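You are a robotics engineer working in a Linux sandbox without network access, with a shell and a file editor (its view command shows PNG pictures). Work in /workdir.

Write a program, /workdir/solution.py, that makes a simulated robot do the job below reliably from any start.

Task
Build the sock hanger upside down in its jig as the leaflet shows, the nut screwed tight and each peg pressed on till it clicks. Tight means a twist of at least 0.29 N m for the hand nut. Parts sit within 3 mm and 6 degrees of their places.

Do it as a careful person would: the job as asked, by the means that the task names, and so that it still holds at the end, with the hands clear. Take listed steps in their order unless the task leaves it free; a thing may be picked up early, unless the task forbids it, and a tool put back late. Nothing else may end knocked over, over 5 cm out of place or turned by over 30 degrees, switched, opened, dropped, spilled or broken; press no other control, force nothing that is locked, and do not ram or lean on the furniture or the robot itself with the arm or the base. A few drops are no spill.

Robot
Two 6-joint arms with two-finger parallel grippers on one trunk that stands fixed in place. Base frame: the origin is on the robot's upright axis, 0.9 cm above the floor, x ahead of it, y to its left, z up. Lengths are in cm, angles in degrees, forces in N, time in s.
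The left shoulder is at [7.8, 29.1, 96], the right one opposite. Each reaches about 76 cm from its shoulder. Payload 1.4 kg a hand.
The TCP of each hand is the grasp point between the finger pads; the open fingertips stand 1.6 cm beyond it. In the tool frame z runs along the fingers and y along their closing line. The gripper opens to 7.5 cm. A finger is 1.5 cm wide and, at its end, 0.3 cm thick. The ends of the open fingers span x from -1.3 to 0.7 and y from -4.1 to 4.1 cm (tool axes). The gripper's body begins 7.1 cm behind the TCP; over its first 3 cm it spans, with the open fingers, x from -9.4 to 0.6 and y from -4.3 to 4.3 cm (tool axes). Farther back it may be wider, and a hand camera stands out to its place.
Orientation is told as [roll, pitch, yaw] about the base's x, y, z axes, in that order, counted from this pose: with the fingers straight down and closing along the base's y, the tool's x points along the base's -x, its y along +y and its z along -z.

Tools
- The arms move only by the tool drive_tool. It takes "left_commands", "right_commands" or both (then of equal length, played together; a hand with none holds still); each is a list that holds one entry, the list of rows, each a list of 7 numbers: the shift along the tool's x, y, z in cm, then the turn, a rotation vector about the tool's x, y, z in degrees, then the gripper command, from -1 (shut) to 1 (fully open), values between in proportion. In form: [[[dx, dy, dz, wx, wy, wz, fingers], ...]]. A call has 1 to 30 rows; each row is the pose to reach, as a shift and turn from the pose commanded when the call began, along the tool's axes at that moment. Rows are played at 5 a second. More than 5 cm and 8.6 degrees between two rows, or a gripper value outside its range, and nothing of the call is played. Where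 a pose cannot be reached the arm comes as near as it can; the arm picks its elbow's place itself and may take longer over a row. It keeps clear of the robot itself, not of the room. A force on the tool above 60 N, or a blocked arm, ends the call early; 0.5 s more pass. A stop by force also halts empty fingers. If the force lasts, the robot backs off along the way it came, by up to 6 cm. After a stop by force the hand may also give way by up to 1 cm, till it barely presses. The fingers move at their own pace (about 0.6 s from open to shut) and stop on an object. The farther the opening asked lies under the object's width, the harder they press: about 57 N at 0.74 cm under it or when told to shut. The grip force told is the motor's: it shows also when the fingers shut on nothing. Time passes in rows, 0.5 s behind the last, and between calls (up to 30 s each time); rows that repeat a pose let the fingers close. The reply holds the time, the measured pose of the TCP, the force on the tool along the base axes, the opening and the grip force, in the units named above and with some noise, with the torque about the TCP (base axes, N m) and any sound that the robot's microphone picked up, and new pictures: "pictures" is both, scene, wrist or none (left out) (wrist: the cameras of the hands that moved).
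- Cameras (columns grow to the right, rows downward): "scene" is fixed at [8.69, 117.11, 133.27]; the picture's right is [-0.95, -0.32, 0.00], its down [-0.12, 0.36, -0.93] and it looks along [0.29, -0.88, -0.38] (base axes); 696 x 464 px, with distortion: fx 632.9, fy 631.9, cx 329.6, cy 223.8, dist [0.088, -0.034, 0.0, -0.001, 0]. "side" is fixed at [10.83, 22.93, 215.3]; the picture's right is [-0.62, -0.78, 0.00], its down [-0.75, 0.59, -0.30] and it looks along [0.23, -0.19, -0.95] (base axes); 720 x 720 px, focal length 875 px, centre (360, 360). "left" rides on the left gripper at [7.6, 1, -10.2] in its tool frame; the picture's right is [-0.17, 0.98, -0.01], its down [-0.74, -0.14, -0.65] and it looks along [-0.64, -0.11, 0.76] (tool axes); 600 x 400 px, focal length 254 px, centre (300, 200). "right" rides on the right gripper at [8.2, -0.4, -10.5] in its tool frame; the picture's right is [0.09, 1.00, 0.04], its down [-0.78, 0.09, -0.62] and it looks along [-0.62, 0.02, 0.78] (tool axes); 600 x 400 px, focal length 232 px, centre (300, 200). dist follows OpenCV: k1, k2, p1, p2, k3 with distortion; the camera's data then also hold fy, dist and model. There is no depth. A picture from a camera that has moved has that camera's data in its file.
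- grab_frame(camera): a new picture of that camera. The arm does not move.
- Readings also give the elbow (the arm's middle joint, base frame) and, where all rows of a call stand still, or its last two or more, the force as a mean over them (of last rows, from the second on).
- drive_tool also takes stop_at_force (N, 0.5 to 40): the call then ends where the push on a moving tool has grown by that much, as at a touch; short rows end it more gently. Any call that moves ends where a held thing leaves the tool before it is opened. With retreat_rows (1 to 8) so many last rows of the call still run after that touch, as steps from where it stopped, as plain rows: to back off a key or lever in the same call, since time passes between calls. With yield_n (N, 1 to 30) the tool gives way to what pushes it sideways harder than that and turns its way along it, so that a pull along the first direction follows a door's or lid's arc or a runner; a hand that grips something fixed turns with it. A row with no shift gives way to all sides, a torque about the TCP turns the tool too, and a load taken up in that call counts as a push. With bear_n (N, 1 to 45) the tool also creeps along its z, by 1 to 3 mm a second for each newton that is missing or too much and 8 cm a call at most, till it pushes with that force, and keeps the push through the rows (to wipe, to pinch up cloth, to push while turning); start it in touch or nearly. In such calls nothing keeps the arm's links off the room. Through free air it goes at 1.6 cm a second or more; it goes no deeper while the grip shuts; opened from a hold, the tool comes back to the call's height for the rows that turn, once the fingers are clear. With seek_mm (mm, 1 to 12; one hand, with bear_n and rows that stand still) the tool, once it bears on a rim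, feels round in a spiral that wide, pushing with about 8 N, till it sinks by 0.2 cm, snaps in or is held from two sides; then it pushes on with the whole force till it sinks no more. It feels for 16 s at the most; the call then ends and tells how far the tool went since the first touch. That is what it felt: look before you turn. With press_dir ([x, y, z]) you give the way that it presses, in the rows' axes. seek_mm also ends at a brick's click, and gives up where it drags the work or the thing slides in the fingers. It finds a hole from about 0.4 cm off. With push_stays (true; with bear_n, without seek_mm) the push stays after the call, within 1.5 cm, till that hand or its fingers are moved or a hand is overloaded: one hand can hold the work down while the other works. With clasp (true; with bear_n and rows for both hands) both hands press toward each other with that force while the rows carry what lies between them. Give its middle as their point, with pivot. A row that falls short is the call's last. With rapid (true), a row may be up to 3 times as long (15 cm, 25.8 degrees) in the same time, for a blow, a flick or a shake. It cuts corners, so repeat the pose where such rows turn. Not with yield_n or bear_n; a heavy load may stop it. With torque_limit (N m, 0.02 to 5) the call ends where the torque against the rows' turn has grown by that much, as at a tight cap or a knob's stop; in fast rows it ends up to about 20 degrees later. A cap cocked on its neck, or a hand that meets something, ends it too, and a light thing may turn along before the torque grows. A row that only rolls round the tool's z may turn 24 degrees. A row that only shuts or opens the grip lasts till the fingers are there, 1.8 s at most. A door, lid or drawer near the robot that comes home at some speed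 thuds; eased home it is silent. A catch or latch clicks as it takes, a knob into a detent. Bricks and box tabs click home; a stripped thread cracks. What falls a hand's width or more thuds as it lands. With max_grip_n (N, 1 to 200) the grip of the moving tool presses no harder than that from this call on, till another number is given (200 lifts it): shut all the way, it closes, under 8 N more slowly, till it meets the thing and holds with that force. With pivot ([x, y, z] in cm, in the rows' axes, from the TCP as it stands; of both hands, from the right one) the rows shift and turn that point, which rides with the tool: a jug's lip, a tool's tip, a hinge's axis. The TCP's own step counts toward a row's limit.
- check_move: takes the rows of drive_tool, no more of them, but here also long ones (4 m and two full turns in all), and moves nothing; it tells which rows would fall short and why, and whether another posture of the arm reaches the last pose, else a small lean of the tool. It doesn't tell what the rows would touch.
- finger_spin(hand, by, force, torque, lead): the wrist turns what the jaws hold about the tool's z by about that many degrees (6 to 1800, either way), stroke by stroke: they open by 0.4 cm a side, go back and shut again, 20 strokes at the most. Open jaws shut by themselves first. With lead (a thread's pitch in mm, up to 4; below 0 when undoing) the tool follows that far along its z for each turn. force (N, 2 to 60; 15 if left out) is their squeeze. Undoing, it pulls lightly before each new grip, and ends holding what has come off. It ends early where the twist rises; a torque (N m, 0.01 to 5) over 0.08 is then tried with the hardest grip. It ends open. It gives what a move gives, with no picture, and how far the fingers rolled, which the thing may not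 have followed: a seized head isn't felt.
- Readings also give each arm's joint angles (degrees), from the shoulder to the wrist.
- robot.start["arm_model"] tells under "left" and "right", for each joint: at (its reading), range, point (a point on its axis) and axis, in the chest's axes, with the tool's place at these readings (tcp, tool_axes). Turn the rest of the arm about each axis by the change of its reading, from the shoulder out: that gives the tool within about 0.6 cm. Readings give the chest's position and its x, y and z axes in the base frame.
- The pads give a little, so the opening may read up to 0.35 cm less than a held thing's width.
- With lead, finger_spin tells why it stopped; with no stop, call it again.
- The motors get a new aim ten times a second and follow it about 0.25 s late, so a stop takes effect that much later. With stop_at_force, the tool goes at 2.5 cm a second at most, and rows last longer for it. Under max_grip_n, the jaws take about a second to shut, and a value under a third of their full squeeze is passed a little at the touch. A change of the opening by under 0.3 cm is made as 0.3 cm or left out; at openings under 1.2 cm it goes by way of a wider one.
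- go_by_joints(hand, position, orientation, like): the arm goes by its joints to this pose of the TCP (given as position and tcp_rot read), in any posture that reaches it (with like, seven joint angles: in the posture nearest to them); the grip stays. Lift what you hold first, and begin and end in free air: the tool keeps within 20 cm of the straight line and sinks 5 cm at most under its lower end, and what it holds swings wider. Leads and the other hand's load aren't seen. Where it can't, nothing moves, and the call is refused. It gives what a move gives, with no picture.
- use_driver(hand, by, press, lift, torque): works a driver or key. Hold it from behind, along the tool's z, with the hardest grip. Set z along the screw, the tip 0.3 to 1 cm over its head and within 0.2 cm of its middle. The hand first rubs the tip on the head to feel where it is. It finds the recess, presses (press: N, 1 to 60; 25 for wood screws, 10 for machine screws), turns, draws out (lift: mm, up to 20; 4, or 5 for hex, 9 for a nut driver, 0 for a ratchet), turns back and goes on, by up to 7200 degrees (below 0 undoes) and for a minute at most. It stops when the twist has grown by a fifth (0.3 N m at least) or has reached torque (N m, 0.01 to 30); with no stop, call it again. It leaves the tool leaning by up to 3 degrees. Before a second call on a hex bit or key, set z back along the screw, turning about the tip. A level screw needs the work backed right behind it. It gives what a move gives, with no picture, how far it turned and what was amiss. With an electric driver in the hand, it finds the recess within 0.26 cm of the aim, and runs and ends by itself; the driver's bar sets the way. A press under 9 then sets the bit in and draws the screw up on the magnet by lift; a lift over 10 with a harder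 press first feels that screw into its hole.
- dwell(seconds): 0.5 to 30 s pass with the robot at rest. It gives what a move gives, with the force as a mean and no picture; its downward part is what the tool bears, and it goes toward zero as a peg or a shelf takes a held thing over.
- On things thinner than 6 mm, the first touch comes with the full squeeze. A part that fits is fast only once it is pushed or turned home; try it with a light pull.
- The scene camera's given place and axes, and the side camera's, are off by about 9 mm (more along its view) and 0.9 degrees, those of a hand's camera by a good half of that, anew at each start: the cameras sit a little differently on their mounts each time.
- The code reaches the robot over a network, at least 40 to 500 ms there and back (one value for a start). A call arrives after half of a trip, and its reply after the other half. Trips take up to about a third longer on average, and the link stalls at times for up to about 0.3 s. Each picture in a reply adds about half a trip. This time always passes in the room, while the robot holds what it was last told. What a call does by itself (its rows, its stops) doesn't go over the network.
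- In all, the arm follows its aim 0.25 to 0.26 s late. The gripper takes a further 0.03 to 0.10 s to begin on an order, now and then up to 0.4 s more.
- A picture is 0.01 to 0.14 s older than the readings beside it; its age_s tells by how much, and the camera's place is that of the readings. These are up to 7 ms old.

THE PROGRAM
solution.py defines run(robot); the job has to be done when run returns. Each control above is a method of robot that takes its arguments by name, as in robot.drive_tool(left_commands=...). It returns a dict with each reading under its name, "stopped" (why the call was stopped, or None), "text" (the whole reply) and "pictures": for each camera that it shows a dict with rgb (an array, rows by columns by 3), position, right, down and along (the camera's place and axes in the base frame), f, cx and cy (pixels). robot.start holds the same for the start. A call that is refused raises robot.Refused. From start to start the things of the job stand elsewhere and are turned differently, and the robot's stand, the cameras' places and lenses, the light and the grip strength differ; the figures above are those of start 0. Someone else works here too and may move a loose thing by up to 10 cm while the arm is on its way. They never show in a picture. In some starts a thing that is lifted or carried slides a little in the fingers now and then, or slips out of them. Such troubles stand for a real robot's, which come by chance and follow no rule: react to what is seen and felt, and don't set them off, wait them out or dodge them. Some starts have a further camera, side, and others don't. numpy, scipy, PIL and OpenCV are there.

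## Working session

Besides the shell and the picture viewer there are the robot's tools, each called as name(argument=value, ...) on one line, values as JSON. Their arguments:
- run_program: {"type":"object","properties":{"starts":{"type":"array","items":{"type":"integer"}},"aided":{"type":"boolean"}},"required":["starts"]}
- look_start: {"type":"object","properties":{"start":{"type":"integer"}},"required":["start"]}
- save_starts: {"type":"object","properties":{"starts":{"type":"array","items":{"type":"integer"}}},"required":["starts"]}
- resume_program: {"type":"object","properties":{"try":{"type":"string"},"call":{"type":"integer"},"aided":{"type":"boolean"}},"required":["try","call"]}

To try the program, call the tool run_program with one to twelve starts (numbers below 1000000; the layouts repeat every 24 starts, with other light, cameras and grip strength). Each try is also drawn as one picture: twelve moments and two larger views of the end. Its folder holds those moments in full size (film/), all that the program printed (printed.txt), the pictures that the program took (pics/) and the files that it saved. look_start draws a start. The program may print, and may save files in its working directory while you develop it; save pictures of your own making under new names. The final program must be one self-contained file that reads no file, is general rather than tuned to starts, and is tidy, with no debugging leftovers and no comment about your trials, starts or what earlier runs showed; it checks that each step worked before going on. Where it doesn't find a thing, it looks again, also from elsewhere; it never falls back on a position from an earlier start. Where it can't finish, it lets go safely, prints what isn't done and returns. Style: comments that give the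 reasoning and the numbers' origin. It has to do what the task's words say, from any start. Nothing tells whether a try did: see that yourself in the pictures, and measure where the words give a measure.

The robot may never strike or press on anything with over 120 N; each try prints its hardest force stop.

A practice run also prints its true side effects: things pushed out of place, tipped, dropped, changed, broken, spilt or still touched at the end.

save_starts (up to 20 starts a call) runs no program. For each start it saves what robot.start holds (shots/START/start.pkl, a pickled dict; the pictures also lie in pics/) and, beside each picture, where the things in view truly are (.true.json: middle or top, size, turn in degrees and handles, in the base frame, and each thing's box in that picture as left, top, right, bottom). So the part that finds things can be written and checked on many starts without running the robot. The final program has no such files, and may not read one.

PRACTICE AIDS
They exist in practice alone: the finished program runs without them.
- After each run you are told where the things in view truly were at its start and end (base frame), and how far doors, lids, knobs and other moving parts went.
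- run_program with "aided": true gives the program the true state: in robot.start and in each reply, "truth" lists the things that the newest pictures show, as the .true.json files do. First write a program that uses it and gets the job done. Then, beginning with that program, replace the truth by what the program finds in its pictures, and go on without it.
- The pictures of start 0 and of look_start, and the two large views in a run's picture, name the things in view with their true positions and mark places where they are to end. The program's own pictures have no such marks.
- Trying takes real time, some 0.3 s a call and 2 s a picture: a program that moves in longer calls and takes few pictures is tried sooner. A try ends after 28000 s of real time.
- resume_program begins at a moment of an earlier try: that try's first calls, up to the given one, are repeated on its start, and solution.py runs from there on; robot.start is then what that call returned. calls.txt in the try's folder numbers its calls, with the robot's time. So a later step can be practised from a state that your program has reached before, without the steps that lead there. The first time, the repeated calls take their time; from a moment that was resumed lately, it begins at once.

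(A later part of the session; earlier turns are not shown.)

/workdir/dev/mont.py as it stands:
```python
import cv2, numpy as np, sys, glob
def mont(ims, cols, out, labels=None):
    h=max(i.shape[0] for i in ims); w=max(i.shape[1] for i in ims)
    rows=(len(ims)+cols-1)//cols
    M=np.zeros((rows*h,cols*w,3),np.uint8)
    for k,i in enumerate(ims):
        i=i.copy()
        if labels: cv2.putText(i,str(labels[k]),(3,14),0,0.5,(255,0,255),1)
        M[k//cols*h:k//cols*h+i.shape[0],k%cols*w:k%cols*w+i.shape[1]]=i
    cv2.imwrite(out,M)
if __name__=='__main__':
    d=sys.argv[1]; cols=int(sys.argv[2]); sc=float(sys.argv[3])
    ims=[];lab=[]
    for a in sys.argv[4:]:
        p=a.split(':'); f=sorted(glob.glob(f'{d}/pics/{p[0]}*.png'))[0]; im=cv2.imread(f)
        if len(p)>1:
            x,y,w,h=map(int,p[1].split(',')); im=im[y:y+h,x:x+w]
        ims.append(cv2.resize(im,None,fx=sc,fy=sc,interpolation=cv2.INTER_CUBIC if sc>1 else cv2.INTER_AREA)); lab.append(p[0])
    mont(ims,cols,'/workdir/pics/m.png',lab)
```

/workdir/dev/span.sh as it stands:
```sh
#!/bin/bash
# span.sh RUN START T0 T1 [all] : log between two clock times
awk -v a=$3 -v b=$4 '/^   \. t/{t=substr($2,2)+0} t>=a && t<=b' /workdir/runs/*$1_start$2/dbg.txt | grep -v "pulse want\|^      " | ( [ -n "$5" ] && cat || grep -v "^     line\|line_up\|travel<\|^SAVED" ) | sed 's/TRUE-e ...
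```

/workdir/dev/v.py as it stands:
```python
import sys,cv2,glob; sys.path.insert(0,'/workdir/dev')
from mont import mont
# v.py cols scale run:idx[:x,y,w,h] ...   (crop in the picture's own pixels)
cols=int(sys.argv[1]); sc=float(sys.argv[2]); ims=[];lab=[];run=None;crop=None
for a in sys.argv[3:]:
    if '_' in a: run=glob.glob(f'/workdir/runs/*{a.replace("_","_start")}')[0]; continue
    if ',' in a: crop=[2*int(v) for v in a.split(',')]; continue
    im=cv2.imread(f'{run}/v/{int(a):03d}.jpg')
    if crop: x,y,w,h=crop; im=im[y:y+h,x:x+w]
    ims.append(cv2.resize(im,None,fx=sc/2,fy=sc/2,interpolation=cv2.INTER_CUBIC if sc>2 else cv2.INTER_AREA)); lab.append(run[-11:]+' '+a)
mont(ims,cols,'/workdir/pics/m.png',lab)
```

run_program(starts=[30,39,42,48,49,50,51,52], aided=true)

```text
start 30: the program crashed; ended at 275 s after 104 calls; force stops 0; side effects: hanger arm is still touched; picture: runs/046_start30/film.png
truly, at the start (base frame, cm): hanger arm middle [37.3, 17.2, 75.4], turned -97.0 degrees; hanger arm middle [47.2, 28.8, 75.4], turned -115.0 degrees; hanger arm middle [52.1, 17.9, 75.4], turned 179.0 degrees; hanger arm middle [61.0, 35.2, 75.4], turned -2.0 degrees; clamp disc middle [69.5, 13.8, 74.8], turned -146.0 degrees; swivel peg middle [64.6, -14.7, 75.1], turned 49.0 degrees; swivel peg middle [46.3, -19.3, 75.9], turned -97.0 degrees; swivel peg middle [59.9, -21.0, 75.1], turned 71.0 degrees; swivel peg middle [32.1, -11.8, 75.1], turned -157.0 degrees; swivel peg middle [51.4, -40.4, 75.1], turned -51.0 degrees; swivel peg middle [35.5, -12.4, 75.1], turned -121.0 degrees; swivel peg middle [41.9, -3.5, 76.0], turned 49.0 degrees; swivel peg middle [55.3, -39.1, 75.1], turned -42.0 degrees; hand nut middle [41.6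, 3.7, 76.6], turned 50.0 degrees; swivel peg middle [69.0, -7.8, 75.1], turned -52.0 degrees; pin board middle [43.1, -25.9, 75.2], turned -79.0 degrees
truly, at the end (base frame, cm): hanger arm middle [13.7, 44.9, 100.0], turned -119.0 degrees; hanger arm middle [47.2, 28.8, 75.4], turned -115.0 degrees; hanger arm middle [52.1, 17.9, 75.4], turned 179.0 degrees; hanger arm middle [61.0, 35.2, 75.4], turned -2.0 degrees; clamp disc middle [69.5, 13.8, 74.8], turned -146.0 degrees; swivel peg middle [56.9, -31.7, 75.1], turned -94.0 degrees; swivel peg middle [46.3, -19.3, 75.9], turned -97.0 degrees; swivel peg middle [59.9, -21.0, 75.1], turned 71.0 degrees; swivel peg middle [32.1, -11.8, 75.1], turned -157.0 degrees; swivel peg middle [45.0, -40.3, 75.1], turned 47.0 degrees; swivel peg middle [64.1, -27.4, 75.1], turned -151.0 degrees; swivel peg middle [55.7, 25.0, 75.1], turned 150.0 degrees; swivel peg middle [55.3, -39.1, 75.1], turned -42.0 degrees; hand nut middle [63.7, 24.9, 75.6], turned 21.0 degrees; swivel peg middle [65.9, -13.7, 75.1], turned -135.0 degrees; leaflet middle [85.8, -6.5, 87.6], turned -97.0 degrees
Traceback (most recent call last):
  File "solution.py", line 2662, in persist
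    self.recover()
    ~~~~~~~~~~~~^^
  File "solution.py", line 2654, in recover
    self.lay_down(hand, self.planner.spot_for(hand))
                        ~~~~~~~~~~~~~~~~~~~~~^^^^^^
  File "solution.py", line 1771, in spot_for
    raise Setback(f"there is no spot for the {part.kind}")
<run_path>.Setback: there is no spot for the arm

During handling of the above exception, another exception occurred:

Traceback (most recent call last):
  File "solution.py", line 2693, in run
    job.build()
    ~~~~~~~~~^^
  File "solution.py", line 2673, in build
    self.persist(step)
    ~~~~~~~~~~~~^^^^^^
  File "solution.py", line 2668, in persist
    dbg("SETBACK", setback); DBG["setbacks"] += 1; assert DBG["setbacks"] < DBG["most"]  #DBG
                                                          ^^^^^^^^^^^^^^^^^^^^^^^^^^^^^
AssertionError

start 39: the program crashed; ended at 2170 s after 1314 calls; force stops 0; side effects: none; picture: runs/046_start39/film.png
truly, at the start (base frame, cm): hanger arm middle [54.1, -7.7, 75.2], turned -135.0 degrees; hanger arm middle [53.9, -16.8, 75.2], turned 54.0 degrees; hanger arm middle [63.8, -22.5, 75.2], turned 89.0 degrees; hanger arm middle [71.2, -3.8, 75.2], turned 132.0 degrees; clamp disc middle [62.3, -44.7, 74.6], turned 83.0 degrees; swivel peg middle [32.1, -46.8, 74.9], turned -96.0 degrees; swivel peg middle [57.6, -50.4, 74.9], turned 110.0 degrees; swivel peg middle [40.8, -53.2, 74.9], turned 58.0 degrees; swivel peg middle [10.4, -55.6, 74.9], turned -140.0 degrees; swivel peg middle [29.9, -41.1, 75.4], turned -132.0 degrees; swivel peg middle [40.5, -60.8, 74.9], turned -78.0 degrees; swivel peg middle [26.1, -33.6, 74.9], turned 106.0 degrees; swivel peg middle [39.9, -21.8, 75.4], turned -168.0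 degrees; hand nut middle [9.7, -62.5, 75.4], turned 135.0 degrees; swivel peg middle [9.4, -50.4, 74.9], turned 60.0 degrees; hanger hub middle [45.7, -36.4, 79.9], turned -132.0 degrees
truly, at the end (base frame, cm): hanger arm middle [46.2, -44.9, 82.6], turned -87.0 degrees; hanger arm middle [54.3, -36.0, 82.6], turned 1.0 degrees; hanger arm middle [45.2, -27.8, 82.6], turned 93.0 degrees; hanger arm middle [37.1, -36.6, 82.6], turned -179.0 degrees; clamp disc middle [45.8, -36.3, 83.0], turned 73.0 degrees; swivel peg middle [45.3, -28.5, 85.3], turned -174.0 degrees; swivel peg middle [60.1, -35.9, 85.3], turned 136.0 degrees; swivel peg middle [53.6, -36.0, 85.3], turned 170.0 degrees; swivel peg middle [40.0, -60.2, 76.7], turned -170.0 degrees; swivel peg middle [37.8, -36.6, 85.3], turned -118.0 degrees; swivel peg middle [46.5, -50.6, 85.3], turned 150.0 degrees; swivel peg middle [46.2, -44.1, 85.3], turned -113.0 degrees; swivel peg middle [44.9, -22.1, 85.3], turned 19.0 degrees; hand nut middle [45.7, -36.3, 84.7], turned 36.0 degrees; swivel peg middle [9.4, -50.4, 74.9], turned 60.0 degrees; pin board middle [22.4, -55.3, 74.9], turned -114.0 degrees
Traceback (most recent call last):
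  File "solution.py", line 2664, in persist
    if step(*arguments):
       ~~~~^^^^^^^^^^^^
  File "solution.py", line 2638, in fill
    self.advance(material, [seat for seat in seats if seat.part is None])
    ~~~~~~~~~~~~^^^^^^^^^^^^^^^^^^^^^^^^^^^^^^^^^^^^^^^^^^^^^^^^^^^^^^^^^
  File "solution.py", line 2609, in advance
    self.carry(leg)
    ~~~~~~~~~~^^^^^
  File "solution.py", line 2543, in carry
    self.pick(leg)
    ~~~~~~~~~^^^^^
  File "solution.py", line 2054, in pick
    expect(planned)
    ~~~~~~^^^^^^^^^
  File "solution.py", line 2046, in expect
    raise Setback(f"the {part.kind} is not where it was")
<run_path>.Setback: the peg is not where it was

During handling of the above exception, another exception occurred:

Traceback (most recent call last):
  File "solution.py", line 2693, in run
    job.build()
    ~~~~~~~~~^^
  File "solution.py", line 2675, in build
    self.persist(self.fill, material)
    ~~~~~~~~~~~~^^^^^^^^^^^^^^^^^^^^^
  File "solution.py", line 2668, in persist
    dbg("SETBACK", setback); DBG["setbacks"] += 1; assert DBG["setbacks"] < DBG["most"]  #DBG
                                                          ^^^^^^^^^^^^^^^^^^^^^^^^^^^^^
AssertionError

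start 42: the program ran to its end; ended at 1891 s after 976 calls; force stops 0; side effects: none; picture: runs/046_start42/film.png
truly, at the start (base frame, cm): hanger arm middle [37.2, 28.9, 74.3], turned -153.0 degrees; hanger arm middle [40.4, 8.8, 74.3], turned 177.0 degrees; hanger arm middle [68.7, 6.5, 74.3], turned 63.0 degrees; hanger arm middle [43.2, 24.4, 74.3], turned 12.0 degrees; clamp disc middle [64.2, 28.6, 73.7], turned -133.0 degrees; swivel peg middle [48.7, -15.5, 74.9], turned 65.0 degrees; swivel peg middle [30.6, 4.7, 74.0], turned 95.0 degrees; swivel peg middle [66.0, -21.5, 74.0], turned 145.0 degrees; swivel peg middle [42.5, -3.1, 74.9], turned -106.0 degrees; swivel peg middle [35.8, -16.5, 74.0], turned 36.0 degrees; swivel peg middle [54.1, -50.9, 74.0], turned -164.0 degrees; swivel peg middle [55.5, -18.1, 74.5], turned -81.0 degrees; swivel peg middle [37.6, -7.3, 74.0], turned -164.0 degrees; hand nut middle [59.8, -2.3, 75.4], turned -33.0 degrees; swivel peg middle [69.5, -35.4, 74.0], turned 16.0 degrees; hanger hub middle [52.0, -4.8, 79.0], turned -80.0 degrees
truly, at the end (base frame, cm): hanger arm middle [45.0, 0.3, 81.7], turned 144.0 degrees; hanger arm middle [47.1, -11.9, 81.7], turned -124.0 degrees; hanger arm middle [56.9, 2.4, 81.7], turned 57.0 degrees; hanger arm middle [59.2, -9.6, 81.7], turned -34.0 degrees; clamp disc middle [51.9, -4.8, 82.2], turned -160.0 degrees; swivel peg middle [47.5, -11.3, 84.4], turned -80.0 degrees; swivel peg middle [40.4, 3.7, 84.4], turned -141.0 degrees; swivel peg middle [45.6, -0.2, 84.4], turned 145.0 degrees; swivel peg middle [60.0, 7.2, 84.4], turned 132.0 degrees; swivel peg middle [56.4, 1.8, 84.4], turned 116.0 degrees; swivel peg middle [43.8, -16.6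, 84.4], turned -79.0 degrees; swivel peg middle [58.6, -9.2, 84.4], turned -95.0 degrees; swivel peg middle [64.0, -12.8, 84.4], turned -63.0 degrees; hand nut middle [52.0, -4.8, 83.8], turned -106.0 degrees; swivel peg middle [52.0, -4.8, 86.8], turned 113.0 degrees
The sock hanger is built: the nut is tight and every peg is home.

start 48: the program ran to its end; ended at 2211 s after 1163 calls; force stops 1, the hardest at 60 N; side effects: none; picture: runs/046_start48/film.png
truly, at the start (base frame, cm): hanger arm middle [39.3, 27.4, 74.2], turned -47.0 degrees; hanger arm middle [51.4, 42.1, 74.2], turned -179.0 degrees; hanger arm middle [33.2, 12.1, 74.2], turned -73.0 degrees; hanger arm middle [55.2, 35.7, 74.2], turned 12.0 degrees; clamp disc middle [51.4, 25.2, 73.5], turned 0.0 degrees; swivel peg middle [40.5, -18.7, 73.9], turned 146.0 degrees; swivel peg middle [57.8, -9.8, 73.9], turned -135.0 degrees; swivel peg middle [40.0, -7.2, 74.7], turned -171.0 degrees; swivel peg middle [60.0, 6.2, 74.8], turned 89.0 degrees; swivel peg middle [59.2, 12.0, 74.8], turned -152.0 degrees; swivel peg middle [48.1, -3.0, 74.8], turned 61.0 degrees; swivel peg middle [49.8, -38.1, 73.9], turned -145.0 degrees; swivel peg middle [65.8, -28.2, 73.9], turned -114.0 degrees; hand nut middle [36.3, -21.0, 74.4], turned -131.0 degrees; swivel peg middle [39.2, -11.8, 73.9], turned -96.0 degrees; hanger hub middle [51.3, 6.6, 79.1], turned -82.0 degrees
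truly, at the end (base frame, cm): hanger arm middle [44.3, 12.0, 81.9], turned 143.0 degrees; hanger arm middle [45.9, -0.4, 81.9], turned -127.0 degrees; hanger arm middle [56.9, 13.6, 81.9], turned 51.0 degrees; hanger arm middle [58.3, 1.2, 81.9], turned -38.0 degrees; clamp disc middle [51.4, 6.6, 82.4], turned -117.0 degrees; swivel peg middle [57.7, 1.7, 84.7], turned -140.0 degrees; swivel peg middle [42.3, -5.2, 84.7], turned -64.0 degrees; swivel peg middle [44.9, 11.6, 84.6], turned 129.0 degrees; swivel peg middle [60.6, 18.2, 84.7], turned 98.0 degrees; swivel peg middle [56.4, 13.0, 84.7], turned 94.0 degrees; swivel peg middle [63.0, -2.5, 84.7], turned -156.0 degrees; swivel peg middle [46.4, 0.2, 84.7], turned 142.0 degrees; swivel peg middle [39.5, 15.7, 84.7], turned 165.0 degrees; hand nut middle [51.3, 6.6, 84.1], turned -123.0 degrees; swivel peg middle [51.4, 6.5, 87.2], turned -81.0 degrees
The sock hanger is built: the nut is tight and every peg is home.

start 49: the program ran to its end; ended at 1741 s after 1074 calls; force stops 0; side effects: none; picture: runs/046_start49/film.png
truly, at the start (base frame, cm): hanger arm middle [47.1, 7.4, 75.4], turned -170.0 degrees; hanger arm middle [66.1, 11.6, 75.4], turned 134.0 degrees; hanger arm middle [38.2, 17.1, 75.4], turned -74.0 degrees; hanger arm middle [64.8, 21.1, 75.4], turned 15.0 degrees; clamp disc middle [46.2, 17.2, 74.8], turned 146.0 degrees; swivel peg middle [52.9, -38.6, 76.0], turned -130.0 degrees; swivel peg middle [34.7, -40.1, 75.1], turned 57.0 degrees; swivel peg middle [63.3, -39.1, 75.1], turned 106.0 degrees; swivel peg middle [50.9, -54.4, 75.1], turned 52.0 degrees; swivel peg middle [52.5, -18.6, 76.1], turned -133.0 degrees; swivel peg middle [43.5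, -49.7, 75.1], turned 167.0 degrees; swivel peg middle [42.4, -32.3, 76.0], turned 163.0 degrees; swivel peg middle [34.4, -51.4, 75.1], turned 88.0 degrees; hand nut middle [34.2, -25.4, 75.7], turned -96.0 degrees; swivel peg middle [60.1, -29.6, 75.1], turned -86.0 degrees; pin board middle [47.8, -35.7, 75.2], turned -85.0 degrees
truly, at the end (base frame, cm): hanger arm middle [57.2, -15.6, 83.6], turned -41.0 degrees; hanger arm middle [44.0, -16.2, 83.6], turned -132.0 degrees; hanger arm middle [56.7, -2.5, 83.6], turned 47.0 degrees; hanger arm middle [43.4, -2.9, 83.6], turned 137.0 degrees; clamp disc middle [50.2, -9.3, 84.1], turned -15.0 degrees; swivel peg middle [56.1, -3.1, 86.5], turned -155.0 degrees; swivel peg middle [61.9, -19.7, 86.5], turned -162.0 degrees; swivel peg middle [44.0, -3.4, 86.5], turned 133.0 degrees; swivel peg middle [38.9, 1.4, 86.5], turned -161.0 degrees; swivel peg middle [44.5, -15.6, 86.5], turned -66.0 degrees; swivel peg middle [39.7, -20.9, 86.5], turned -79.0 degrees; swivel peg middle [56.6, -15.0, 86.5], turned -98.0 degrees; swivel peg middle [61.0, 2.1, 86.5], turned 149.0 degrees; hand nut middle [50.3, -9.3, 85.9], turned 74.0 degrees; swivel peg middle [50.2, -9.3, 89.1], turned -162.0 degrees; pin board middle [47.8, -35.7, 75.2], turned -85.0 degrees
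The sock hanger is built: the nut is tight and every peg is home.

start 50: the program ran to its end; ended at 1599 s after 1038 calls; force stops 0; side effects: none; picture: runs/046_start50/film.png
truly, at the start (base frame, cm): hanger arm middle [56.2, 8.6, 75.4], turned -97.0 degrees; hanger arm middle [23.4, 19.0, 75.4], turned -70.0 degrees; hanger arm middle [42.6, 24.7, 75.4], turned -167.0 degrees; hanger arm middle [36.9, 19.2, 75.4], turned -163.0 degrees; clamp disc middle [30.3, 26.6, 74.8], turned -9.0 degrees; swivel peg middle [39.8, -6.6, 76.1], turned -179.0 degrees; swivel peg middle [41.3, 13.0, 76.1], turned 177.0 degrees; swivel peg middle [29.1, -1.4, 76.1], turned -69.0 degrees; swivel peg middle [54.6, -25.3, 75.1], turned -11.0 degrees; swivel peg middle [38.1, -38.4, 75.1], turned 133.0 degrees; swivel peg middle [58.1, -33.8, 75.1], turned 7.0 degrees; swivel peg middle [46.4, -6.8, 76.1], turned -40.0 degrees; swivel peg middle [55.9, -11.4, 75.1], turned 15.0 degrees; hand nut middle [57.0, -2.4, 75.7], turned -128.0 degrees; swivel peg middle [23.6, 4.8, 75.1], turned -114.0 degrees; hanger hub middle [40.7, 3.3, 80.2], turned -85.0 degrees
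truly, at the end (base frame, cm): hanger arm middle [47.3, -2.3, 82.8], turned -41.0 degrees; hanger arm middle [34.1, 8.9, 82.8], turned 140.0 degrees; hanger arm middle [35.1, -3.3, 82.8], turned -131.0 degrees; hanger arm middle [46.2, 10.0, 82.8], turned 50.0 degrees; clamp disc middle [40.7, 3.3, 83.3], turned -52.0 degrees; swivel peg middle [46.7, -1.8, 85.5], turned -120.0 degrees; swivel peg middle [49.9, 14.4, 85.6], turned 94.0 degrees; swivel peg middle [34.7, 8.4, 85.5], turned 144.0 degrees; swivel peg middle [51.6, -6.0, 85.5], turned -152.0 degrees; swivel peg middle [35.6, -2.7, 85.5], turned -55.0 degrees; swivel peg middle [29.7, 12.6, 85.6], turned 110.0 degrees; swivel peg middle [45.8, 9.4, 85.5], turned -159.0 degrees; swivel peg middle [31.3, -7.6, 85.6], turned 110.0 degrees; hand nut middle [40.7, 3.3, 85.0], turned -160.0 degrees; swivel peg middle [40.7, 3.4, 87.9], turned 113.0 degrees; pin board middle [39.2, -24.0, 75.2], turned -85.0 degrees
The sock hanger is built: the nut is tight and every peg is home.

start 51: the program ran to its end; ended at 1246 s after 775 calls; force stops 0; side effects: none; picture: runs/046_start51/film.png
truly, at the start (base frame, cm): hanger arm middle [31.9, 18.1, 75.6], turned -89.0 degrees; hanger arm middle [41.1, 18.1, 75.6], turned 93.0 degrees; hanger arm middle [27.2, 2.9, 75.6], turned -84.0 degrees; hanger arm middle [38.6, 3.4, 75.6], turned 167.0 degrees; clamp disc middle [61.9, 6.8, 75.0], turned 38.0 degrees; swivel peg middle [38.3, -27.8, 75.3], turned -99.0 degrees; swivel peg middle [58.6, -43.1, 75.3], turned 177.0 degrees; swivel peg middle [53.1, -37.0, 75.3], turned -18.0 degrees; swivel peg middle [65.0, -17.2, 75.3], turned 169.0 degrees; swivel peg middle [63.3, -12.9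, 75.3], turned 7.0 degrees; swivel peg middle [52.9, -51.9, 75.3], turned -111.0 degrees; swivel peg middle [29.8, -27.2, 75.3], turned 75.0 degrees; swivel peg middle [36.1, -32.9, 76.2], turned -38.0 degrees; hand nut middle [66.4, -32.5, 75.9], turned 64.0 degrees; swivel peg middle [32.5, -37.4, 75.3], turned 168.0 degrees; hanger hub middle [45.4, -12.1, 80.4], turned -87.0 degrees
truly, at the end (base frame, cm): hanger arm middle [39.1, -6.2, 83.1], turned 137.0 degrees; hanger arm middle [51.3, -5.8, 83.1], turned 46.0 degrees; hanger arm middle [51.8, -17.9, 83.1], turned -42.0 degrees; hanger arm middle [39.6, -18.4, 83.1], turned -133.0 degrees; clamp disc middle [45.4, -12.1, 83.5], turned 4.0 degrees; swivel peg middle [51.2, -17.4, 85.8], turned -42.0 degrees; swivel peg middle [55.3, -1.7, 85.8], turned 152.0 degrees; swivel peg middle [40.1, -17.9, 85.8], turned -44.0 degrees; swivel peg middle [34.9, -2.3, 85.8], turned 137.0 degrees; swivel peg middle [50.8, -6.4, 85.8], turned 120.0 degrees; swivel peg middle [35.7, -22.6, 85.8], turned -88.0 degrees; swivel peg middle [39.6, -6.8, 85.8], turned -146.0 degrees; swivel peg middle [56.0, -21.8, 85.8], turned -175.0 degrees; hand nut middle [45.4, -12.1, 85.2], turned 41.0 degrees; swivel peg middle [45.5, -12.0, 88.2], turned 25.0 degrees; pin board middle [41.6, -40.6, 75.4], turned -96.0 degrees
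The sock hanger is built: the nut is tight and every peg is home.

start 52: the program ran to its end; ended at 1508 s after 952 calls; force stops 0; side effects: none; picture: runs/046_start52/film.png
truly, at the start (base frame, cm): hanger arm middle [25.7, 30.4, 74.4], turned -103.0 degrees; hanger arm middle [42.5, 24.8, 74.4], turned -11.0 degrees; hanger arm middle [38.4, 35.5, 74.4], turned 171.0 degrees; hanger arm middle [38.4, 16.6, 74.4], turned 161.0 degrees; clamp disc middle [62.1, 25.4, 73.8], turned -113.0 degrees; swivel peg middle [35.0, -17.7, 74.1], turned -108.0 degrees; swivel peg middle [30.3, -37.0, 74.1], turned -123.0 degrees; swivel peg middle [49.2, -3.7, 75.0], turned -72.0 degrees; swivel peg middle [21.9, -1.4, 74.1], turned 80.0 degrees; swivel peg middle [49.1, -16.9, 74.9], turned 96.0 degrees; swivel peg middle [33.3, -38.7, 74.1], turned 114.0 degrees; swivel peg middle [42.2, -23.3, 74.9], turned 171.0 degrees; swivel peg middle [34.4, -23.3, 74.1], turned -83.0 degrees; hand nut middle [30.8, -1.0, 75.6], turned 59.0 degrees; swivel peg middle [49.4, 17.3, 74.1], turned -168.0 degrees; hanger hub middle [40.0, 0.8, 79.2], turned -93.0 degrees
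truly, at the end (base frame, cm): hanger arm middle [46.6, 6.6, 81.9], turned 40.0 degrees; hanger arm middle [45.8, -5.6, 81.9], turned -48.0 degrees; hanger arm middle [34.3, 7.5, 81.9], turned 130.0 degrees; hanger arm middle [33.6, -5.0, 81.9], turned -137.0 degrees; clamp disc middle [40.1, 0.8, 82.4], turned 139.0 degrees; swivel peg middle [34.8, 6.9, 84.7], turned -151.0 degrees; swivel peg middle [30.5, 12.0, 84.7], turned -127.0 degrees; swivel peg middle [46.0, 6.1, 84.7], turned 151.0 degrees; swivel peg middle [29.3, -9.0, 84.7], turned -105.0 degrees; swivel peg middle [34.1, -4.5, 84.7], turned 128.0 degrees; swivel peg middle [49.8, -10.0, 84.7], turned -93.0 degrees; swivel peg middle [45.3, -5.1, 84.7], turned -77.0 degrees; swivel peg middle [51.0, 10.4, 84.7], turned 156.0 degrees; hand nut middle [40.0, 0.9, 84.1], turned 88.0 degrees; swivel peg middle [40.0, 0.9, 87.1], turned 85.0 degrees
The sock hanger is built: the nut is tight and every peg is home.
```

```bash
cd /workdir; python dev/brief.py 046 30 | head -14 | cut -c1-200; python dev/brief.py 046 39 | awk -F'|' 'length($2)>22 || /!/ || /RAKE/' | cut -c1-200; for s in 42 48 49 50 51 52; do echo == $s;  python dev/brief.py 046 $s | awk -F'|' 'length($2)>22 || /!/ || /RAKE/' | cut -c1-160; done
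```

```text
  75 STOCK 0.967 
  75 CLEAR? dark [41.41 3.3 75.08] 0.9 0.9
  75 v196  dark l x0.0 y0 t34 s30/0 (41,3) c8.3 relay |T
 110 CLEAR? yellow [40. -5.96 75.95] 2.6 2.6
 110 v201  yellow l x2.7 y-90 t44 s0/0 (40,-6) c14.0 relay |T
 140 CLEAR? yellow [ 62.35 -17.39 75.01] 7.2 2.1
 140 v206  yellow r x2.9 y0 t44 s0/0 (62,-17) c12.8 relay |T
 179 CLEAR? blue [ 36.47 -10.76 75.06] 9.3 3.7
 179 v211  blue r x2.7 y90 t44 s0/0 (36,-11) c16.0 relay |T
 212 CLEAR? red [67.25 -6.48 75.05] None None
 212 v216  RAKE? red [68.79 -8.55 74.22] [('l', -3.7, array([-5.3, -9.1]), 2)] |
 212 v216  teal l x-4.2 y180 t-24 s0/0 (37,17) c1.9 relay |
 238 v219  RAKE? red [68.78 -8.54 74.21] [('l', -5.8, array([-4.3, -7.4]), None)] | !there is no spot for the arm
 274 v224 !there is no spot for the arm
  82 v201  RAKE? teal [70.93 -3.03 73.98] [('l', -8.5, array([-5.2, -9.1]), None) |
 179 v219  teal r x0.6 y180 t12 s0/0 (54,-8) c4.0 seat |hl !the right arm stopped: out of reach
1147 v361  blue r x2.9 y0 t-32 s0/0 (13,-54) c1.6 seat |hhls-Uhls-Uhls !the peg sits oddly in the fingers
1270 v389  blue r x2.9 y0 t-12 s0/0 (41,-23) c1.7 seat |hhls-UhllUhlUhlspCCCC !the peg did not stay on its seat
1562 v447  blue r x2.7 y-90 t44 s0/0 (68,-20) c14.6 relay | !the fingers do not get around the peg
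1589 v454  blue r x2.9 y0 t-12 s-10/0 (53,-16) c3.6 seat | !the peg is not where it was
1643 v463  blue r x2.9 y180 t44 s0/0 (58,-17) c1.8 seat | !the hand does not get over the peg
1754 v485  blue r x2.9 y0 t12 s-20/0 (52,-17) c12.1 relay | !the peg is not where it was
1760 v486  blue r x2.9 y180 t34 s-10/0 (57,-16) c1.8 seat |hls-Uhls-Uhls-Uhls-Uhls-Uhls-UU !the peg did not find its pin
2012 v540  blue r x2.9 y0 t24 s0/0 (41,-59) c9.8 relay | !the peg is not where it was
2027 v543 !no blue peg is in sight and in reach
2058 v548  blue r x2.9 y180 t24 s-10/0 (41,-59) c2.3 seat | !the peg is not where it was
2103 v556  blue r x2.9 y180 t12 s0/0 (44,-62) c2.5 seat | !the peg is not where it was
2128 v561  blue r x2.9 y0 t-24 s10/-15 (40,-60) c6.7 seat | !the peg is not where it was
2167 v569  blue r x2.9 y180 t44 s0/0 (44,-57) c1.5 seat | !the peg is not where it was
== 42
 106 v200  RAKE? teal [67.65 5.59 73.28] [('l', -1.0, array([-4.3, 7.4]), None),  |
 129 v203  RAKE? teal [67.64 5.64 73.27] [('l', -7.2, array([-5.2, 9.1]), None)] |T
 215 v217  RAKE? dark [59.11 -2.91 73.92] [('l', -7.3, array([-6.6, 5.5]), 2), (' |
 215 v217  teal r x3.6 y0 t-32 s0/0 (40,8) c3.0 relay | !the arm is not where it was
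 260 v219  RAKE? dark [59.14 -3. 73.92] [('l', -7.2, array([-6.6, 5.5]), 2), ('r' |
 281 v222  RAKE? dark [59.16 -3. 73.96] [('l', -9.0, array([-6.6, 5.5]), None)] |T
 581 v271  teal r x-2.4 y180 t44 s20/0 (49,13) c7.9 seat | !the hand does not get over the arm
 597 v278  teal r x-2.4 y180 t44 s20/0 (49,13) c10.8 seat | !the arm sits oddly in the fingers
1301 v344  yellow r x2.9 y180 t44 s0/0 (42,-25) c1.9 seat | !the fingers do not get around the peg
1672 v420  blue r x2.9 y180 t44 s0/0 (54,-50) c1.5 seat | !the peg is not where it was
== 48
 110 v200  RAKE? yellow [59.11 12.18 74.03] [('l', -2.2, array([-9.9, 3.6]), 2),  |
 143 v203  RAKE? yellow [59.11 12.2 74.05] [('l', -3.6, array([-9.9, 3.6]), None) | !the stick has slid in the fingers
 170 v206  RAKE? yellow [59.08 12.21 74.05] [('l', -0.8, array([-9.9, 3.6]), 2),  |
 190 v209  RAKE? yellow [59.08 12.21 74.04] [('l', -2.6, array([-9.9, 3.6]), None |
 220 v214  RAKE? yellow [57.69 13.25 74.09] [('l', -7.7, array([-8.1, 2.9]), None |T
 339 v232  RAKE? blue [59.94 6.82 74.07] [('l', -3.2, array([-4.3, 7.4]), 2), ('r |
 339 v232  teal l x3.6 y0 t-24 s0/0 (32,16) c1.7 relay | !the arm is not where it was
 373 v234  RAKE? blue [59.94 6.82 74.06] [('l', -2.7, array([-4.3, 7.4]), 2), ('r |
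 404 v237  RAKE? blue [59.93 6.81 74.08] [('r', -5.2, array([-4.3, 7.4]), None)] |
 444 v242  RAKE? blue [59.97 7.83 74.06] [('r', -6.0, array([-5.2, 9.1]), None)] |
 494 v248  RAKE? blue [55.23 10.75 74.06] [('r', -5.9, array([-1.3, 7.2]), None)] | THUDT
1750 v397  blue r x2.9 y0 t-12 s10/0 (36,-2) c2.4 seat |hlspC !no hand reaches the peg
== 49
== 50
 135 v209  yellow r x2.7 y90 t34 s0/0 (45,-6) c14.8 relay | !the peg is not where it was
 170 v215  yellow r x2.7 y90 t44 s0/0 (45,-5) c15.1 relay | !the peg is not where it was
== 51
== 52
  76 v197  dark r x0.0 y0 t12 s90/0 (31,-1) c8.8 relay | !the fingers have missed the nut
  98 v201  RAKE? dark [34.81 5.64 74.1 ] [('l', -4.9, array([8. , 6.7]), 2), ('r' |
 127 v204  RAKE? dark [34.79 5.62 74.13] [('l', -6.4, array([-5.6, -4.7]), None)] |
 164 v210  RAKE? dark [33.25 5.26 74.2 ] [('l', -5.2, array([-8. , -6.7]), None)] |T
 261 v222  yellow r x0.8 y180 t12 s-20/0 (48,-1) c17.5 relay | !the peg sits oddly in the fingers
```

```bash
cd /workdir; dev/span.sh 046 30 212 275 | head -40; cat src/62_rake.py
```

```text
 . t212.8 r move<let_go [63.42 -27.61 80.1 ] lag [0. -2. -1.2 1.6 0. -0. ] F [-2.5, -0.3, -3.1] gap 6.45 
 laid True T [0.51 0.66 0.11] tilt 93/92 foot [74.2, 76.0]
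CLEAR? red [67.25 -6.48 75.05] None None
RAKE? red [68.79 -8.55 74.22] [('l', -3.7, array([-5.3, -9.1]), 2)]
PICK arm teal left (-4.2, 0.22, 180, -24) (0, 0) [37.25 16.67 74.23] cost 1.9 relay
 . t233.8 l move<settle [37.76 20.86 77.64] lag [0.3 1.1 -1. -1.4 -1.2 -0.5] F [-6.3, -1.9, 2.5] gap 2.76 
 . t235.8 l move<pick [37.7 20.89 76. ] lag [0.6 1.1 0.7 -1.5 -1.5 0.9] F [0.8, -1.7, 3.7] gap 2.76 
 at grasp err [-0.03 -0.01 -0.11] T [0.12 0.38 0.21] tilt 0/1 foot [74.4, 76.4]
 . t237.2 l grip<shut<pick [37.76 20.92 76.01] lag [0.5 1.1 0.7 -1.2 -1.3 0.8] F [-0.6, -1.8, 3.3] gap 1.41 
 . t238.8 l move<pick [37.65 20.92 79.22] lag [0.1 -1.8 -1.1 1.7 -0.3 0.2] F [-2.1, -2.0, -4.5] gap 1.41 
 lifted gap 1.41 T [0.24 0.38 0.24] tilt 0/1 foot [77.6, 79.7]
RAKE? red [68.78 -8.54 74.21] [('l', -5.8, array([-4.3, -7.4]), None)]
 . t249.5 l move<settle [65.74 0.57 84.76] lag [0.3 1.7 0.7 -2.1 1.6 0.1] F [0.3, -2.0, 2.7] gap 1.41 
 . t254.5 l stroke<rake [62.13 -5.44 83.18] lag [-1.3 2.9 -0.6 3.8 -0.7 0. ] F [-11.0, 13.4, 4.3] gap 1.41 
 . t256.2 l move<stroke [61.89 -6.54 86.69] lag [-0.4 -2.3 -1. 1.8 -1.3 0.3] F [1.4, -0.5, -3.8] gap 1.41 
 RAKED [-4.3 -7.45 0. ] T [-2.67 -4.96 0.21] tilt 91/93 foot [74.1, 76.2] yaw before -53 [-40. 66. -41. 20. 44. -85.]
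SETBACK there is no spot for the arm
SETBACK there is no spot for the arm
SETBACK there is no spot for the arm
SETBACK there is no spot for the arm
SETBACK there is no spot for the arm
SETBACK there is no spot for the arm
SETBACK there is no spot for the arm
SETBACK there is no spot for the arm
SETBACK there is no spot for the arm
SETBACK there is no spot for the arm
SETBACK there is no spot for the arm
SETBACK there is no spot for the arm
SETBACK there is no spot for the arm
SETBACK there is no spot for the arm
# ---------------------------------------------------------------------------
# Raking. A part that lies too far out or too tight for the open fingers is
# slid along: with the shut fingertips, or with a loose hanger arm for a stick.
# ---------------------------------------------------------------------------

TIP_RADIUS = 0.7  # of the stick's end; leaning fingertips come to about the same


class Floor:
    """The ground around a part that is to be slid. Places on it are complex numbers, counted from the part's middle."""

    CELL, REACH = 0.5, 36

    def __init__(self, place, part, ground):
        self.middle, cloud = place.middle(part), place.cloud(part)
        self.grid = level_grid(self.middle, self.REACH, self.CELL)
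        level = min(place.heights(cloud).max(), PLATE * place.scale)
        self.middle[2] = place.table + level
        heights = place.heights(self.grid.reshape(-1, 3), ("jig", "board", "leaflet", *PARTS), part)
        free = heights.reshape(self.grid.shape[:2]) < level + 0.5
        self.room = self.CELL * (ndimage.distance_transform_edt(free) - ndimage.distance_transform_edt(~free) + 0.5 - free)
        self.slope = np.tensordot((1j, 1), np.gradient(self.room), 1)
        self.rim = ground[tuple(np.int32(self.grid[..., axis] + 120.5) for axis in (0, 1))]
        # From above, the part counts as a bar with round ends.
        outline = (cloud - self.middle) @ (1, 1j, 0)
        self.axis = np.exp(0.5j * np.angle((outline**2).sum()))
        self.radius = np.ptp((outline / self.axis).imag) / 2
        self.half = max(np.ptp((outline / self.axis).real) / 2 - self.radius, 0)
        self.inertia = np.mean(np.abs(outline)**2)

    def at(self, values, places):
        return ndimage.map_coordinates(values, (np.array([places.imag, places.real]) + self.REACH) / self.CELL, order=1)

    def points(self, places):
        return self.middle + np.stack([places.real, places.imag, 0 * places.real], -1)

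    def way_left(self):
        """How far it is from each place, round the walls, to an open one in easy reach.

        Tight passages count longer, and so do those far out: beyond 72 cm, not even a stick gets behind the part.
        """
        near, *reaches = (norm((self.grid - point)[..., :2]) for point in (self.middle, *MOUNT.values()))
        reach = np.minimum(*reaches)
        faults = np.abs(reach - 38) - 11, 4.5 - np.minimum(self.room, self.rim), (4 - near) / 4
        left = 8 * np.maximum(faults, 0).sum(0)
        step = self.CELL * (np.interp(self.room, (0, 0.8, 2.7), (20, 3, 1)) + 5 * (self.rim == 0) + 3 * ramp(reach, 64, 72))
        for _ in range(100):
            straight, slant = (cv2.erode(left, cv2.getStructuringElement(form, (3, 3))) for form in (cv2.MORPH_CROSS, cv2.MORPH_RECT))
            left = np.min([left, straight + step, slant + math.sqrt(2) * step], 0)
        return left

    def nearest(self, tip, middle, axis):
        return middle + axis * np.clip(((tip - middle) / axis).real, -self.half, self.half)

    def slide(self, tip, way):
        """Push the part slowly, in thought, from where tips touch it; yields its spine every 2 mm, and whether it has jammed."""
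        middle, axis, jammed = 0 * tip, self.axis + 0 * tip, False

        def shove(point, normal, force, depth):
            lever = np.conj(point - middle)
            spin = (lever * force).imag / self.inertia
            amount = np.maximum(depth, 0) / ((force / normal).real + (lever * normal).imag * spin)
            return middle + amount * force, axis * np.exp(1j * amount * spin)

        while True:
            tip = tip + 0.2 * way
            gap = self.nearest(tip, middle, axis) - tip
            normal, depth = np.exp(1j * np.angle(gap)), self.radius + TIP_RADIUS - np.abs(gap)
            jammed = jammed | (depth > 0.6) | (self.at(self.room, tip) < TIP_RADIUS)
            force = normal * np.exp(1j * np.clip(np.angle(way / normal), -0.35, 0.35))  # within the cone of friction
            middle, axis = shove(tip + normal * TIP_RADIUS, normal, force, depth)
            for along in np.linspace(-self.half, self.half, 5):
                point = middle + axis * along
                normal = np.exp(1j * np.angle(self.at(self.slope, point)))
                middle, axis = shove(point, normal, normal, self.radius - self.at(self.room, point))
            yield np.array([middle - axis * self.half, middle, middle + axis * self.half]), jammed

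    def strokes(self):
        """The strokes that bring the part on: their starts, their ends, and their mean gains if they stray by 4 mm."""
        way, share, stray = np.meshgrid(np.exp(1j * RAD * np.arange(0, 360, 20)), np.linspace(-0.75, 0.75, 7), (0, -0.4, 0.4))
        aside = 1j * way * (share * (self.half * np.abs((self.axis / way).imag) + self.radius) + stray)
        line = aside + np.multiply.outer(np.arange(-10, 10, 0.1), way)
        touching = np.abs(self.nearest(line, 0, self.axis) - line) < self.radius + TIP_RADIUS
        touch, left = np.take_along_axis(line, touching.argmax(0)[None], 0)[0], self.way_left()
        before = self.at(left, self.axis * self.half * np.arange(-1, 2)).mean()
        found = []
        for steps, (spine, jammed) in zip(range(1, 41), self.slide(touch, way)):
            for run_up in (0.6, 2.5) if steps in (12, 24, 40) else ():  # leaning fingers need the longer one
                gain = np.where(jammed, -10, before - self.at(left, spine).mean(0)).mean(-1) - 0.1 * run_up
                start, end = ((touch + way * length)[..., 0] for length in (-run_up, 0.2 * steps))
                good = (gain > 0.5) & (self.at(self.room, start) > TIP_RADIUS)
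                found.append((self.points(start[good]), self.points(end[good]), gain[good]))
        return [np.concatenate(column) for column in zip(*found)]


# A hand takes its tool from the pose start along shift; or else it first has to make the carry fetch, to get a stick.
Stroke = collections.namedtuple("Stroke", "cost hand start shift fetch")


class Raker(Planner):
    def stroke_with(self, hand, load, starts, ends, gains):
        """The best of these strokes for a hand with shut fingers, or with a stick and its pose in the tool; or None.

        The fingers needn't close level for it, so the tool may roll its camera aside and lean far out.
        """
        place, tip = self.place, SHUT_TIP
        if load:
            tip = np.array(sorted(apply(load[1], load[0].shape.corners[0] * place.scale), key=norm)[4:])
        axes = np.array([tool_axes(heading(starts[0] - MOUNT[hand.side]) + swivel, tilt) @ turn(Z * roll) for swivel, tilt, roll in
                         itertools.product(range(-45, 46, 15), (0, 20, 35, 44, 52, 60, 70), range(-100, 101, 25))])
        tools = np.array([pose((*-corners.mean(0)[:2], -corners[:, 2].min()), turned) for turned in axes for corners in [tip @ turned.T]])
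        tools = np.tile(tools, (2, len(starts), 1, 1, 1))
        tools[..., :3, 3] += np.array([starts, ends])[:, :, None]
        room = joint_room(hand.model.links_for(tools)).min(0)
        costs = np.where(room < 2, np.inf, 8 / np.clip(room, 2, 25)) + 3 * (1 + axes[:, 2] @ unit(tip.mean(0)))
        costs += [[self.mistrust[hand, heading(shift) // 45] - 3 * math.sqrt(gain)] for shift, gain in zip(ends - starts, gains)]
        unchecked, dislike, obstacles = np.ones(costs.shape, bool), np.zeros(costs.shape), place.obstacles(hand, load and load[0])
        for _ in range(1500):
            best = np.unravel_index((costs + unchecked * dislike).argmin(), costs.shape)
            start, shift = tools[0][best], (ends - starts)[best[0]]
            if costs[best] > 8:
                break
            if not unchecked[best]:
                return Stroke(costs[best], hand, start, shift, None)
            gap = 2 * ARM_HALF_WIDTH * bool(load)
            costs[best] += self.cost_of(hand, nudged(start, Z * 0.5), [gap], obstacles, load) / 2
            for share in (1, 0.66, 0.33):
                if costs[best] < math.inf:
                    fixed = [thing for thing in obstacles if thing.mounted or thing.kind not in PARTS]
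                    costs[best] += self.cost_of(hand, nudged(start, shift * share + Z * 0.5), [gap], fixed, load) / 6
            unchecked[best] = False
            dislike[best[0]] += 0.1  # so the search spreads over other strokes and other leans
            dislike[:, best[1]] += 0.1
        return None

    def stroke_for(self, part):
        """The next stroke that rakes a part in, or None."""
        place, options = self.place, []
        floor = Floor(place, part, self.free_table(()))
        strokes = floor.strokes()
        if not strokes[0].size:
            return None
        for hand in [hand for hand in place.hands if hand.held] or place.hands:
            options.append(self.stroke_with(hand, hand.load, *strokes))
            fetches = [self.plan(stick, (), True, wielder=hand) for stick in place.loose("teal") if stick is not part and not hand.held]
            fetch = min(filter(None, fetches), key=lambda leg: leg.cost, default=None)
            stroke = fetch and self.stroke_with(hand, (fetch.part, inverse(STICK_GRASPS[-1].tool)), *strokes)  # the shortest hold
            if stroke:
                options.append(stroke._replace(cost=stroke.cost + 1 + fetch.cost / 6 + self.mistrust[hand], fetch=fetch))
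        dbg("RAKE?", part.material, floor.middle, [(s.hand.side[0], round(s.cost, 1), s.shift[:2].round(1), s.fetch and round(s.fetch.cost)) for s in options if s])  #DBG
        return min(filter(None, options), key=lambda stroke: stroke.cost, default=None)
```

```bash
cd /workdir; dev/span.sh 046 39 1147 1270 | grep -v "^ \. " | head -50; python dev/v.py 3 0.7 046_39 363 366 368 370 376 380
```

```text
 CONFIRM 0.96/0.93 0.81/0.81 shift 0.16 T [-0.39 -0.33 0.32] tilt 1/0 foot [82.7, 87.9]
PICK peg blue right (2.85, -0.47, 0, -32) (0, 0) [12.96 -54.05 74.8 ] cost 1.6 seat
 at grasp err [-0.01 -0. 0.01] T [-0.61 0.03 0.2 ] tilt 93/92 foot [73.9, 75.8]
 lifted gap 1.36 T [-0.58 0.14 0.06] tilt 92/91 foot [77.4, 79.2]
 hover [-0.19 -0.39 1.16] T [-0.39 -0.88 0.28] tilt 1/1 foot [83.8, 89.0]
 hover [0.05 -0.34 1.37] T [-0.39 -0.87 0.26] tilt 0/1 foot [84.0, 89.2]
 land [0.12 0.1 1. ] want [0. 0. 0.87] T [-0.49 -0.83 0.25] tilt 2/0 foot [83.6, 88.8]
 sink [0.18 0.02 0.98] T [-0.44 -0.81 0.3 ] tilt 1/0 foot [83.6, 88.8]
 press 9 [-6.1, -1.2, 8.7] [-0.01 0.07 0. ] False
 press 10 [-1.1, -0.5, 10.4] [-0.04 0.11 -0.02] False
 press 11 [1.3, 0.2, 11.0] [-0.08 0.06 -0.07] False
 press 13 [-3.1, -0.8, 12.7] [-0.17 0.1 -0.17] False
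 press 14 [1.9, -0.1, 13.7] [-0.2 0.11 -0.22] False
 press 16 [-0.6, -0.1, 14.8] [-0.23 0.1 -0.25] False
 press 18 [-0.2, -0.9, 15.9] [-0.25 0.12 -0.29] False
 press 20 [-1.7, -1.4, 19.4] [-0.26 0.14 -0.38] False
 press 22 [-3.9, -1.6, 22.1] [-0.48 0.1 -0.63] False
 press 25 [-0.4, -0.6, 22.8] [-0.59 0.11 -1.04] False
 press 28 [-0.4, -1.1, 25.8] [-0.64 0.14 -1.27] False
 unpressed [0.15 0.09 0.99] T [-0.42 -0.73 0.3 ] tilt 0/1 foot [83.6, 88.8]
 pull [0.37 1.98 1.38] T [-0.42 -0.82 0.29] tilt 0/1 foot [84.0, 89.2] BASE TRUE-est [-0.33 -0.78 0.29] tilt 0/1 yaw 0.0/1 foot [81.5, 83.6]
 hover [0.11 -0.2 1.77] T [-0.46 -0.82 0.2 ] tilt 0/2 foot [84.3, 89.5]
 land [-0.09 -0.06 1.01] want [-0.05 0.07 1. ] T [-0.42 -0.76 0.27] tilt 1/1 foot [83.6, 88.8]
 sink [-0.03 -0.12 0.98] T [-0.47 -0.71 0.33] tilt 1/1 foot [83.6, 88.8]
 press 9 [-3.6, -1.8, 9.7] [-0.02 0.13 -0.01] False
 press 10 [-3.6, -1.6, 9.5] [-0.05 0.12 -0.04] False
 press 11 [-2.2, -1.2, 10.3] [-0.07 0.13 -0.07] False
 press 13 [-4.1, -0.8, 12.0] [-0.15 0.12 -0.11] False
 press 14 [-0.9, -0.6, 13.5] [-0.17 0.15 -0.15] False
 press 16 [-2.9, 0.5, 15.0] [-0.18 0.1 -0.21] False
 press 18 [-3.8, -1.7, 17.5] [-0.21 0.13 -0.25] False
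 press 20 [-2.7, -0.3, 18.7] [-0.25 0.13 -0.34] False
 press 22 [-3.8, -1.9, 21.1] [-0.39 0.14 -0.54] False
 press 25 [-3.7, -0.8, 22.6] [-0.52 0.16 -1.01] False
 press 28 [-1.2, -1.8, 24.9] [-0.59 0.16 -1.22] False
 unpressed [-0.03 -0.06 0.98] T [-0.45 -0.77 0.32] tilt 1/2 foot [83.5, 88.8]
 pull [0.42 1.71 2.19] T [-0.41 -0.87 0.3 ] tilt 2/3 foot [84.7, 90.0] BASE TRUE-est [-0.34 -0.78 0.3 ] tilt 0/1 yaw 0.0/1 foot [81.5, 83.6]
 hover [-0.16 -0.24 1.33] T [-0.42 -0.67 0.25] tilt 0/2 foot [83.9, 89.1]
 land [0.03 0.44 1.01] want [-0.12 0.19 1. ] T [-0.38 -0.74 0.28] tilt 0/2 foot [83.6, 88.8]
 sink [0.05 0.38 0.98] T [-0.49 -0.72 0.35] tilt 1/2 foot [83.6, 88.8]
 press 9 [-3.0, -0.7, 9.1] [-0.01 0.05 0.01] False
 press 10 [-3.4, -0.9, 8.8] [-0.03 0.06 -0.02] False
 press 11 [0.7, -0.8, 10.1] [-0.08 0.14 -0.08] False
 press 13 [-0.7, 0.5, 12.1] [-0.13 0.15 -0.11] False
 press 14 [-3.3, -1.9, 12.3] [-0.17 0.09 -0.15] False
 press 16 [-1.7, -0.8, 14.8] [-0.19 0.13 -0.19] False
 press 18 [-3.7, -1.8, 15.7] [-0.23 0.2 -0.3 ] False
 press 20 [-2.0, -1.2, 19.4] [-0.25 0.19 -0.34] False
 press 22 [-2.5, 0.7, 19.8] [-0.45 0.18 -0.59] False
 press 25 [-3.1, -0.8, 22.7] [-0.51 0.17 -0.82] False
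```

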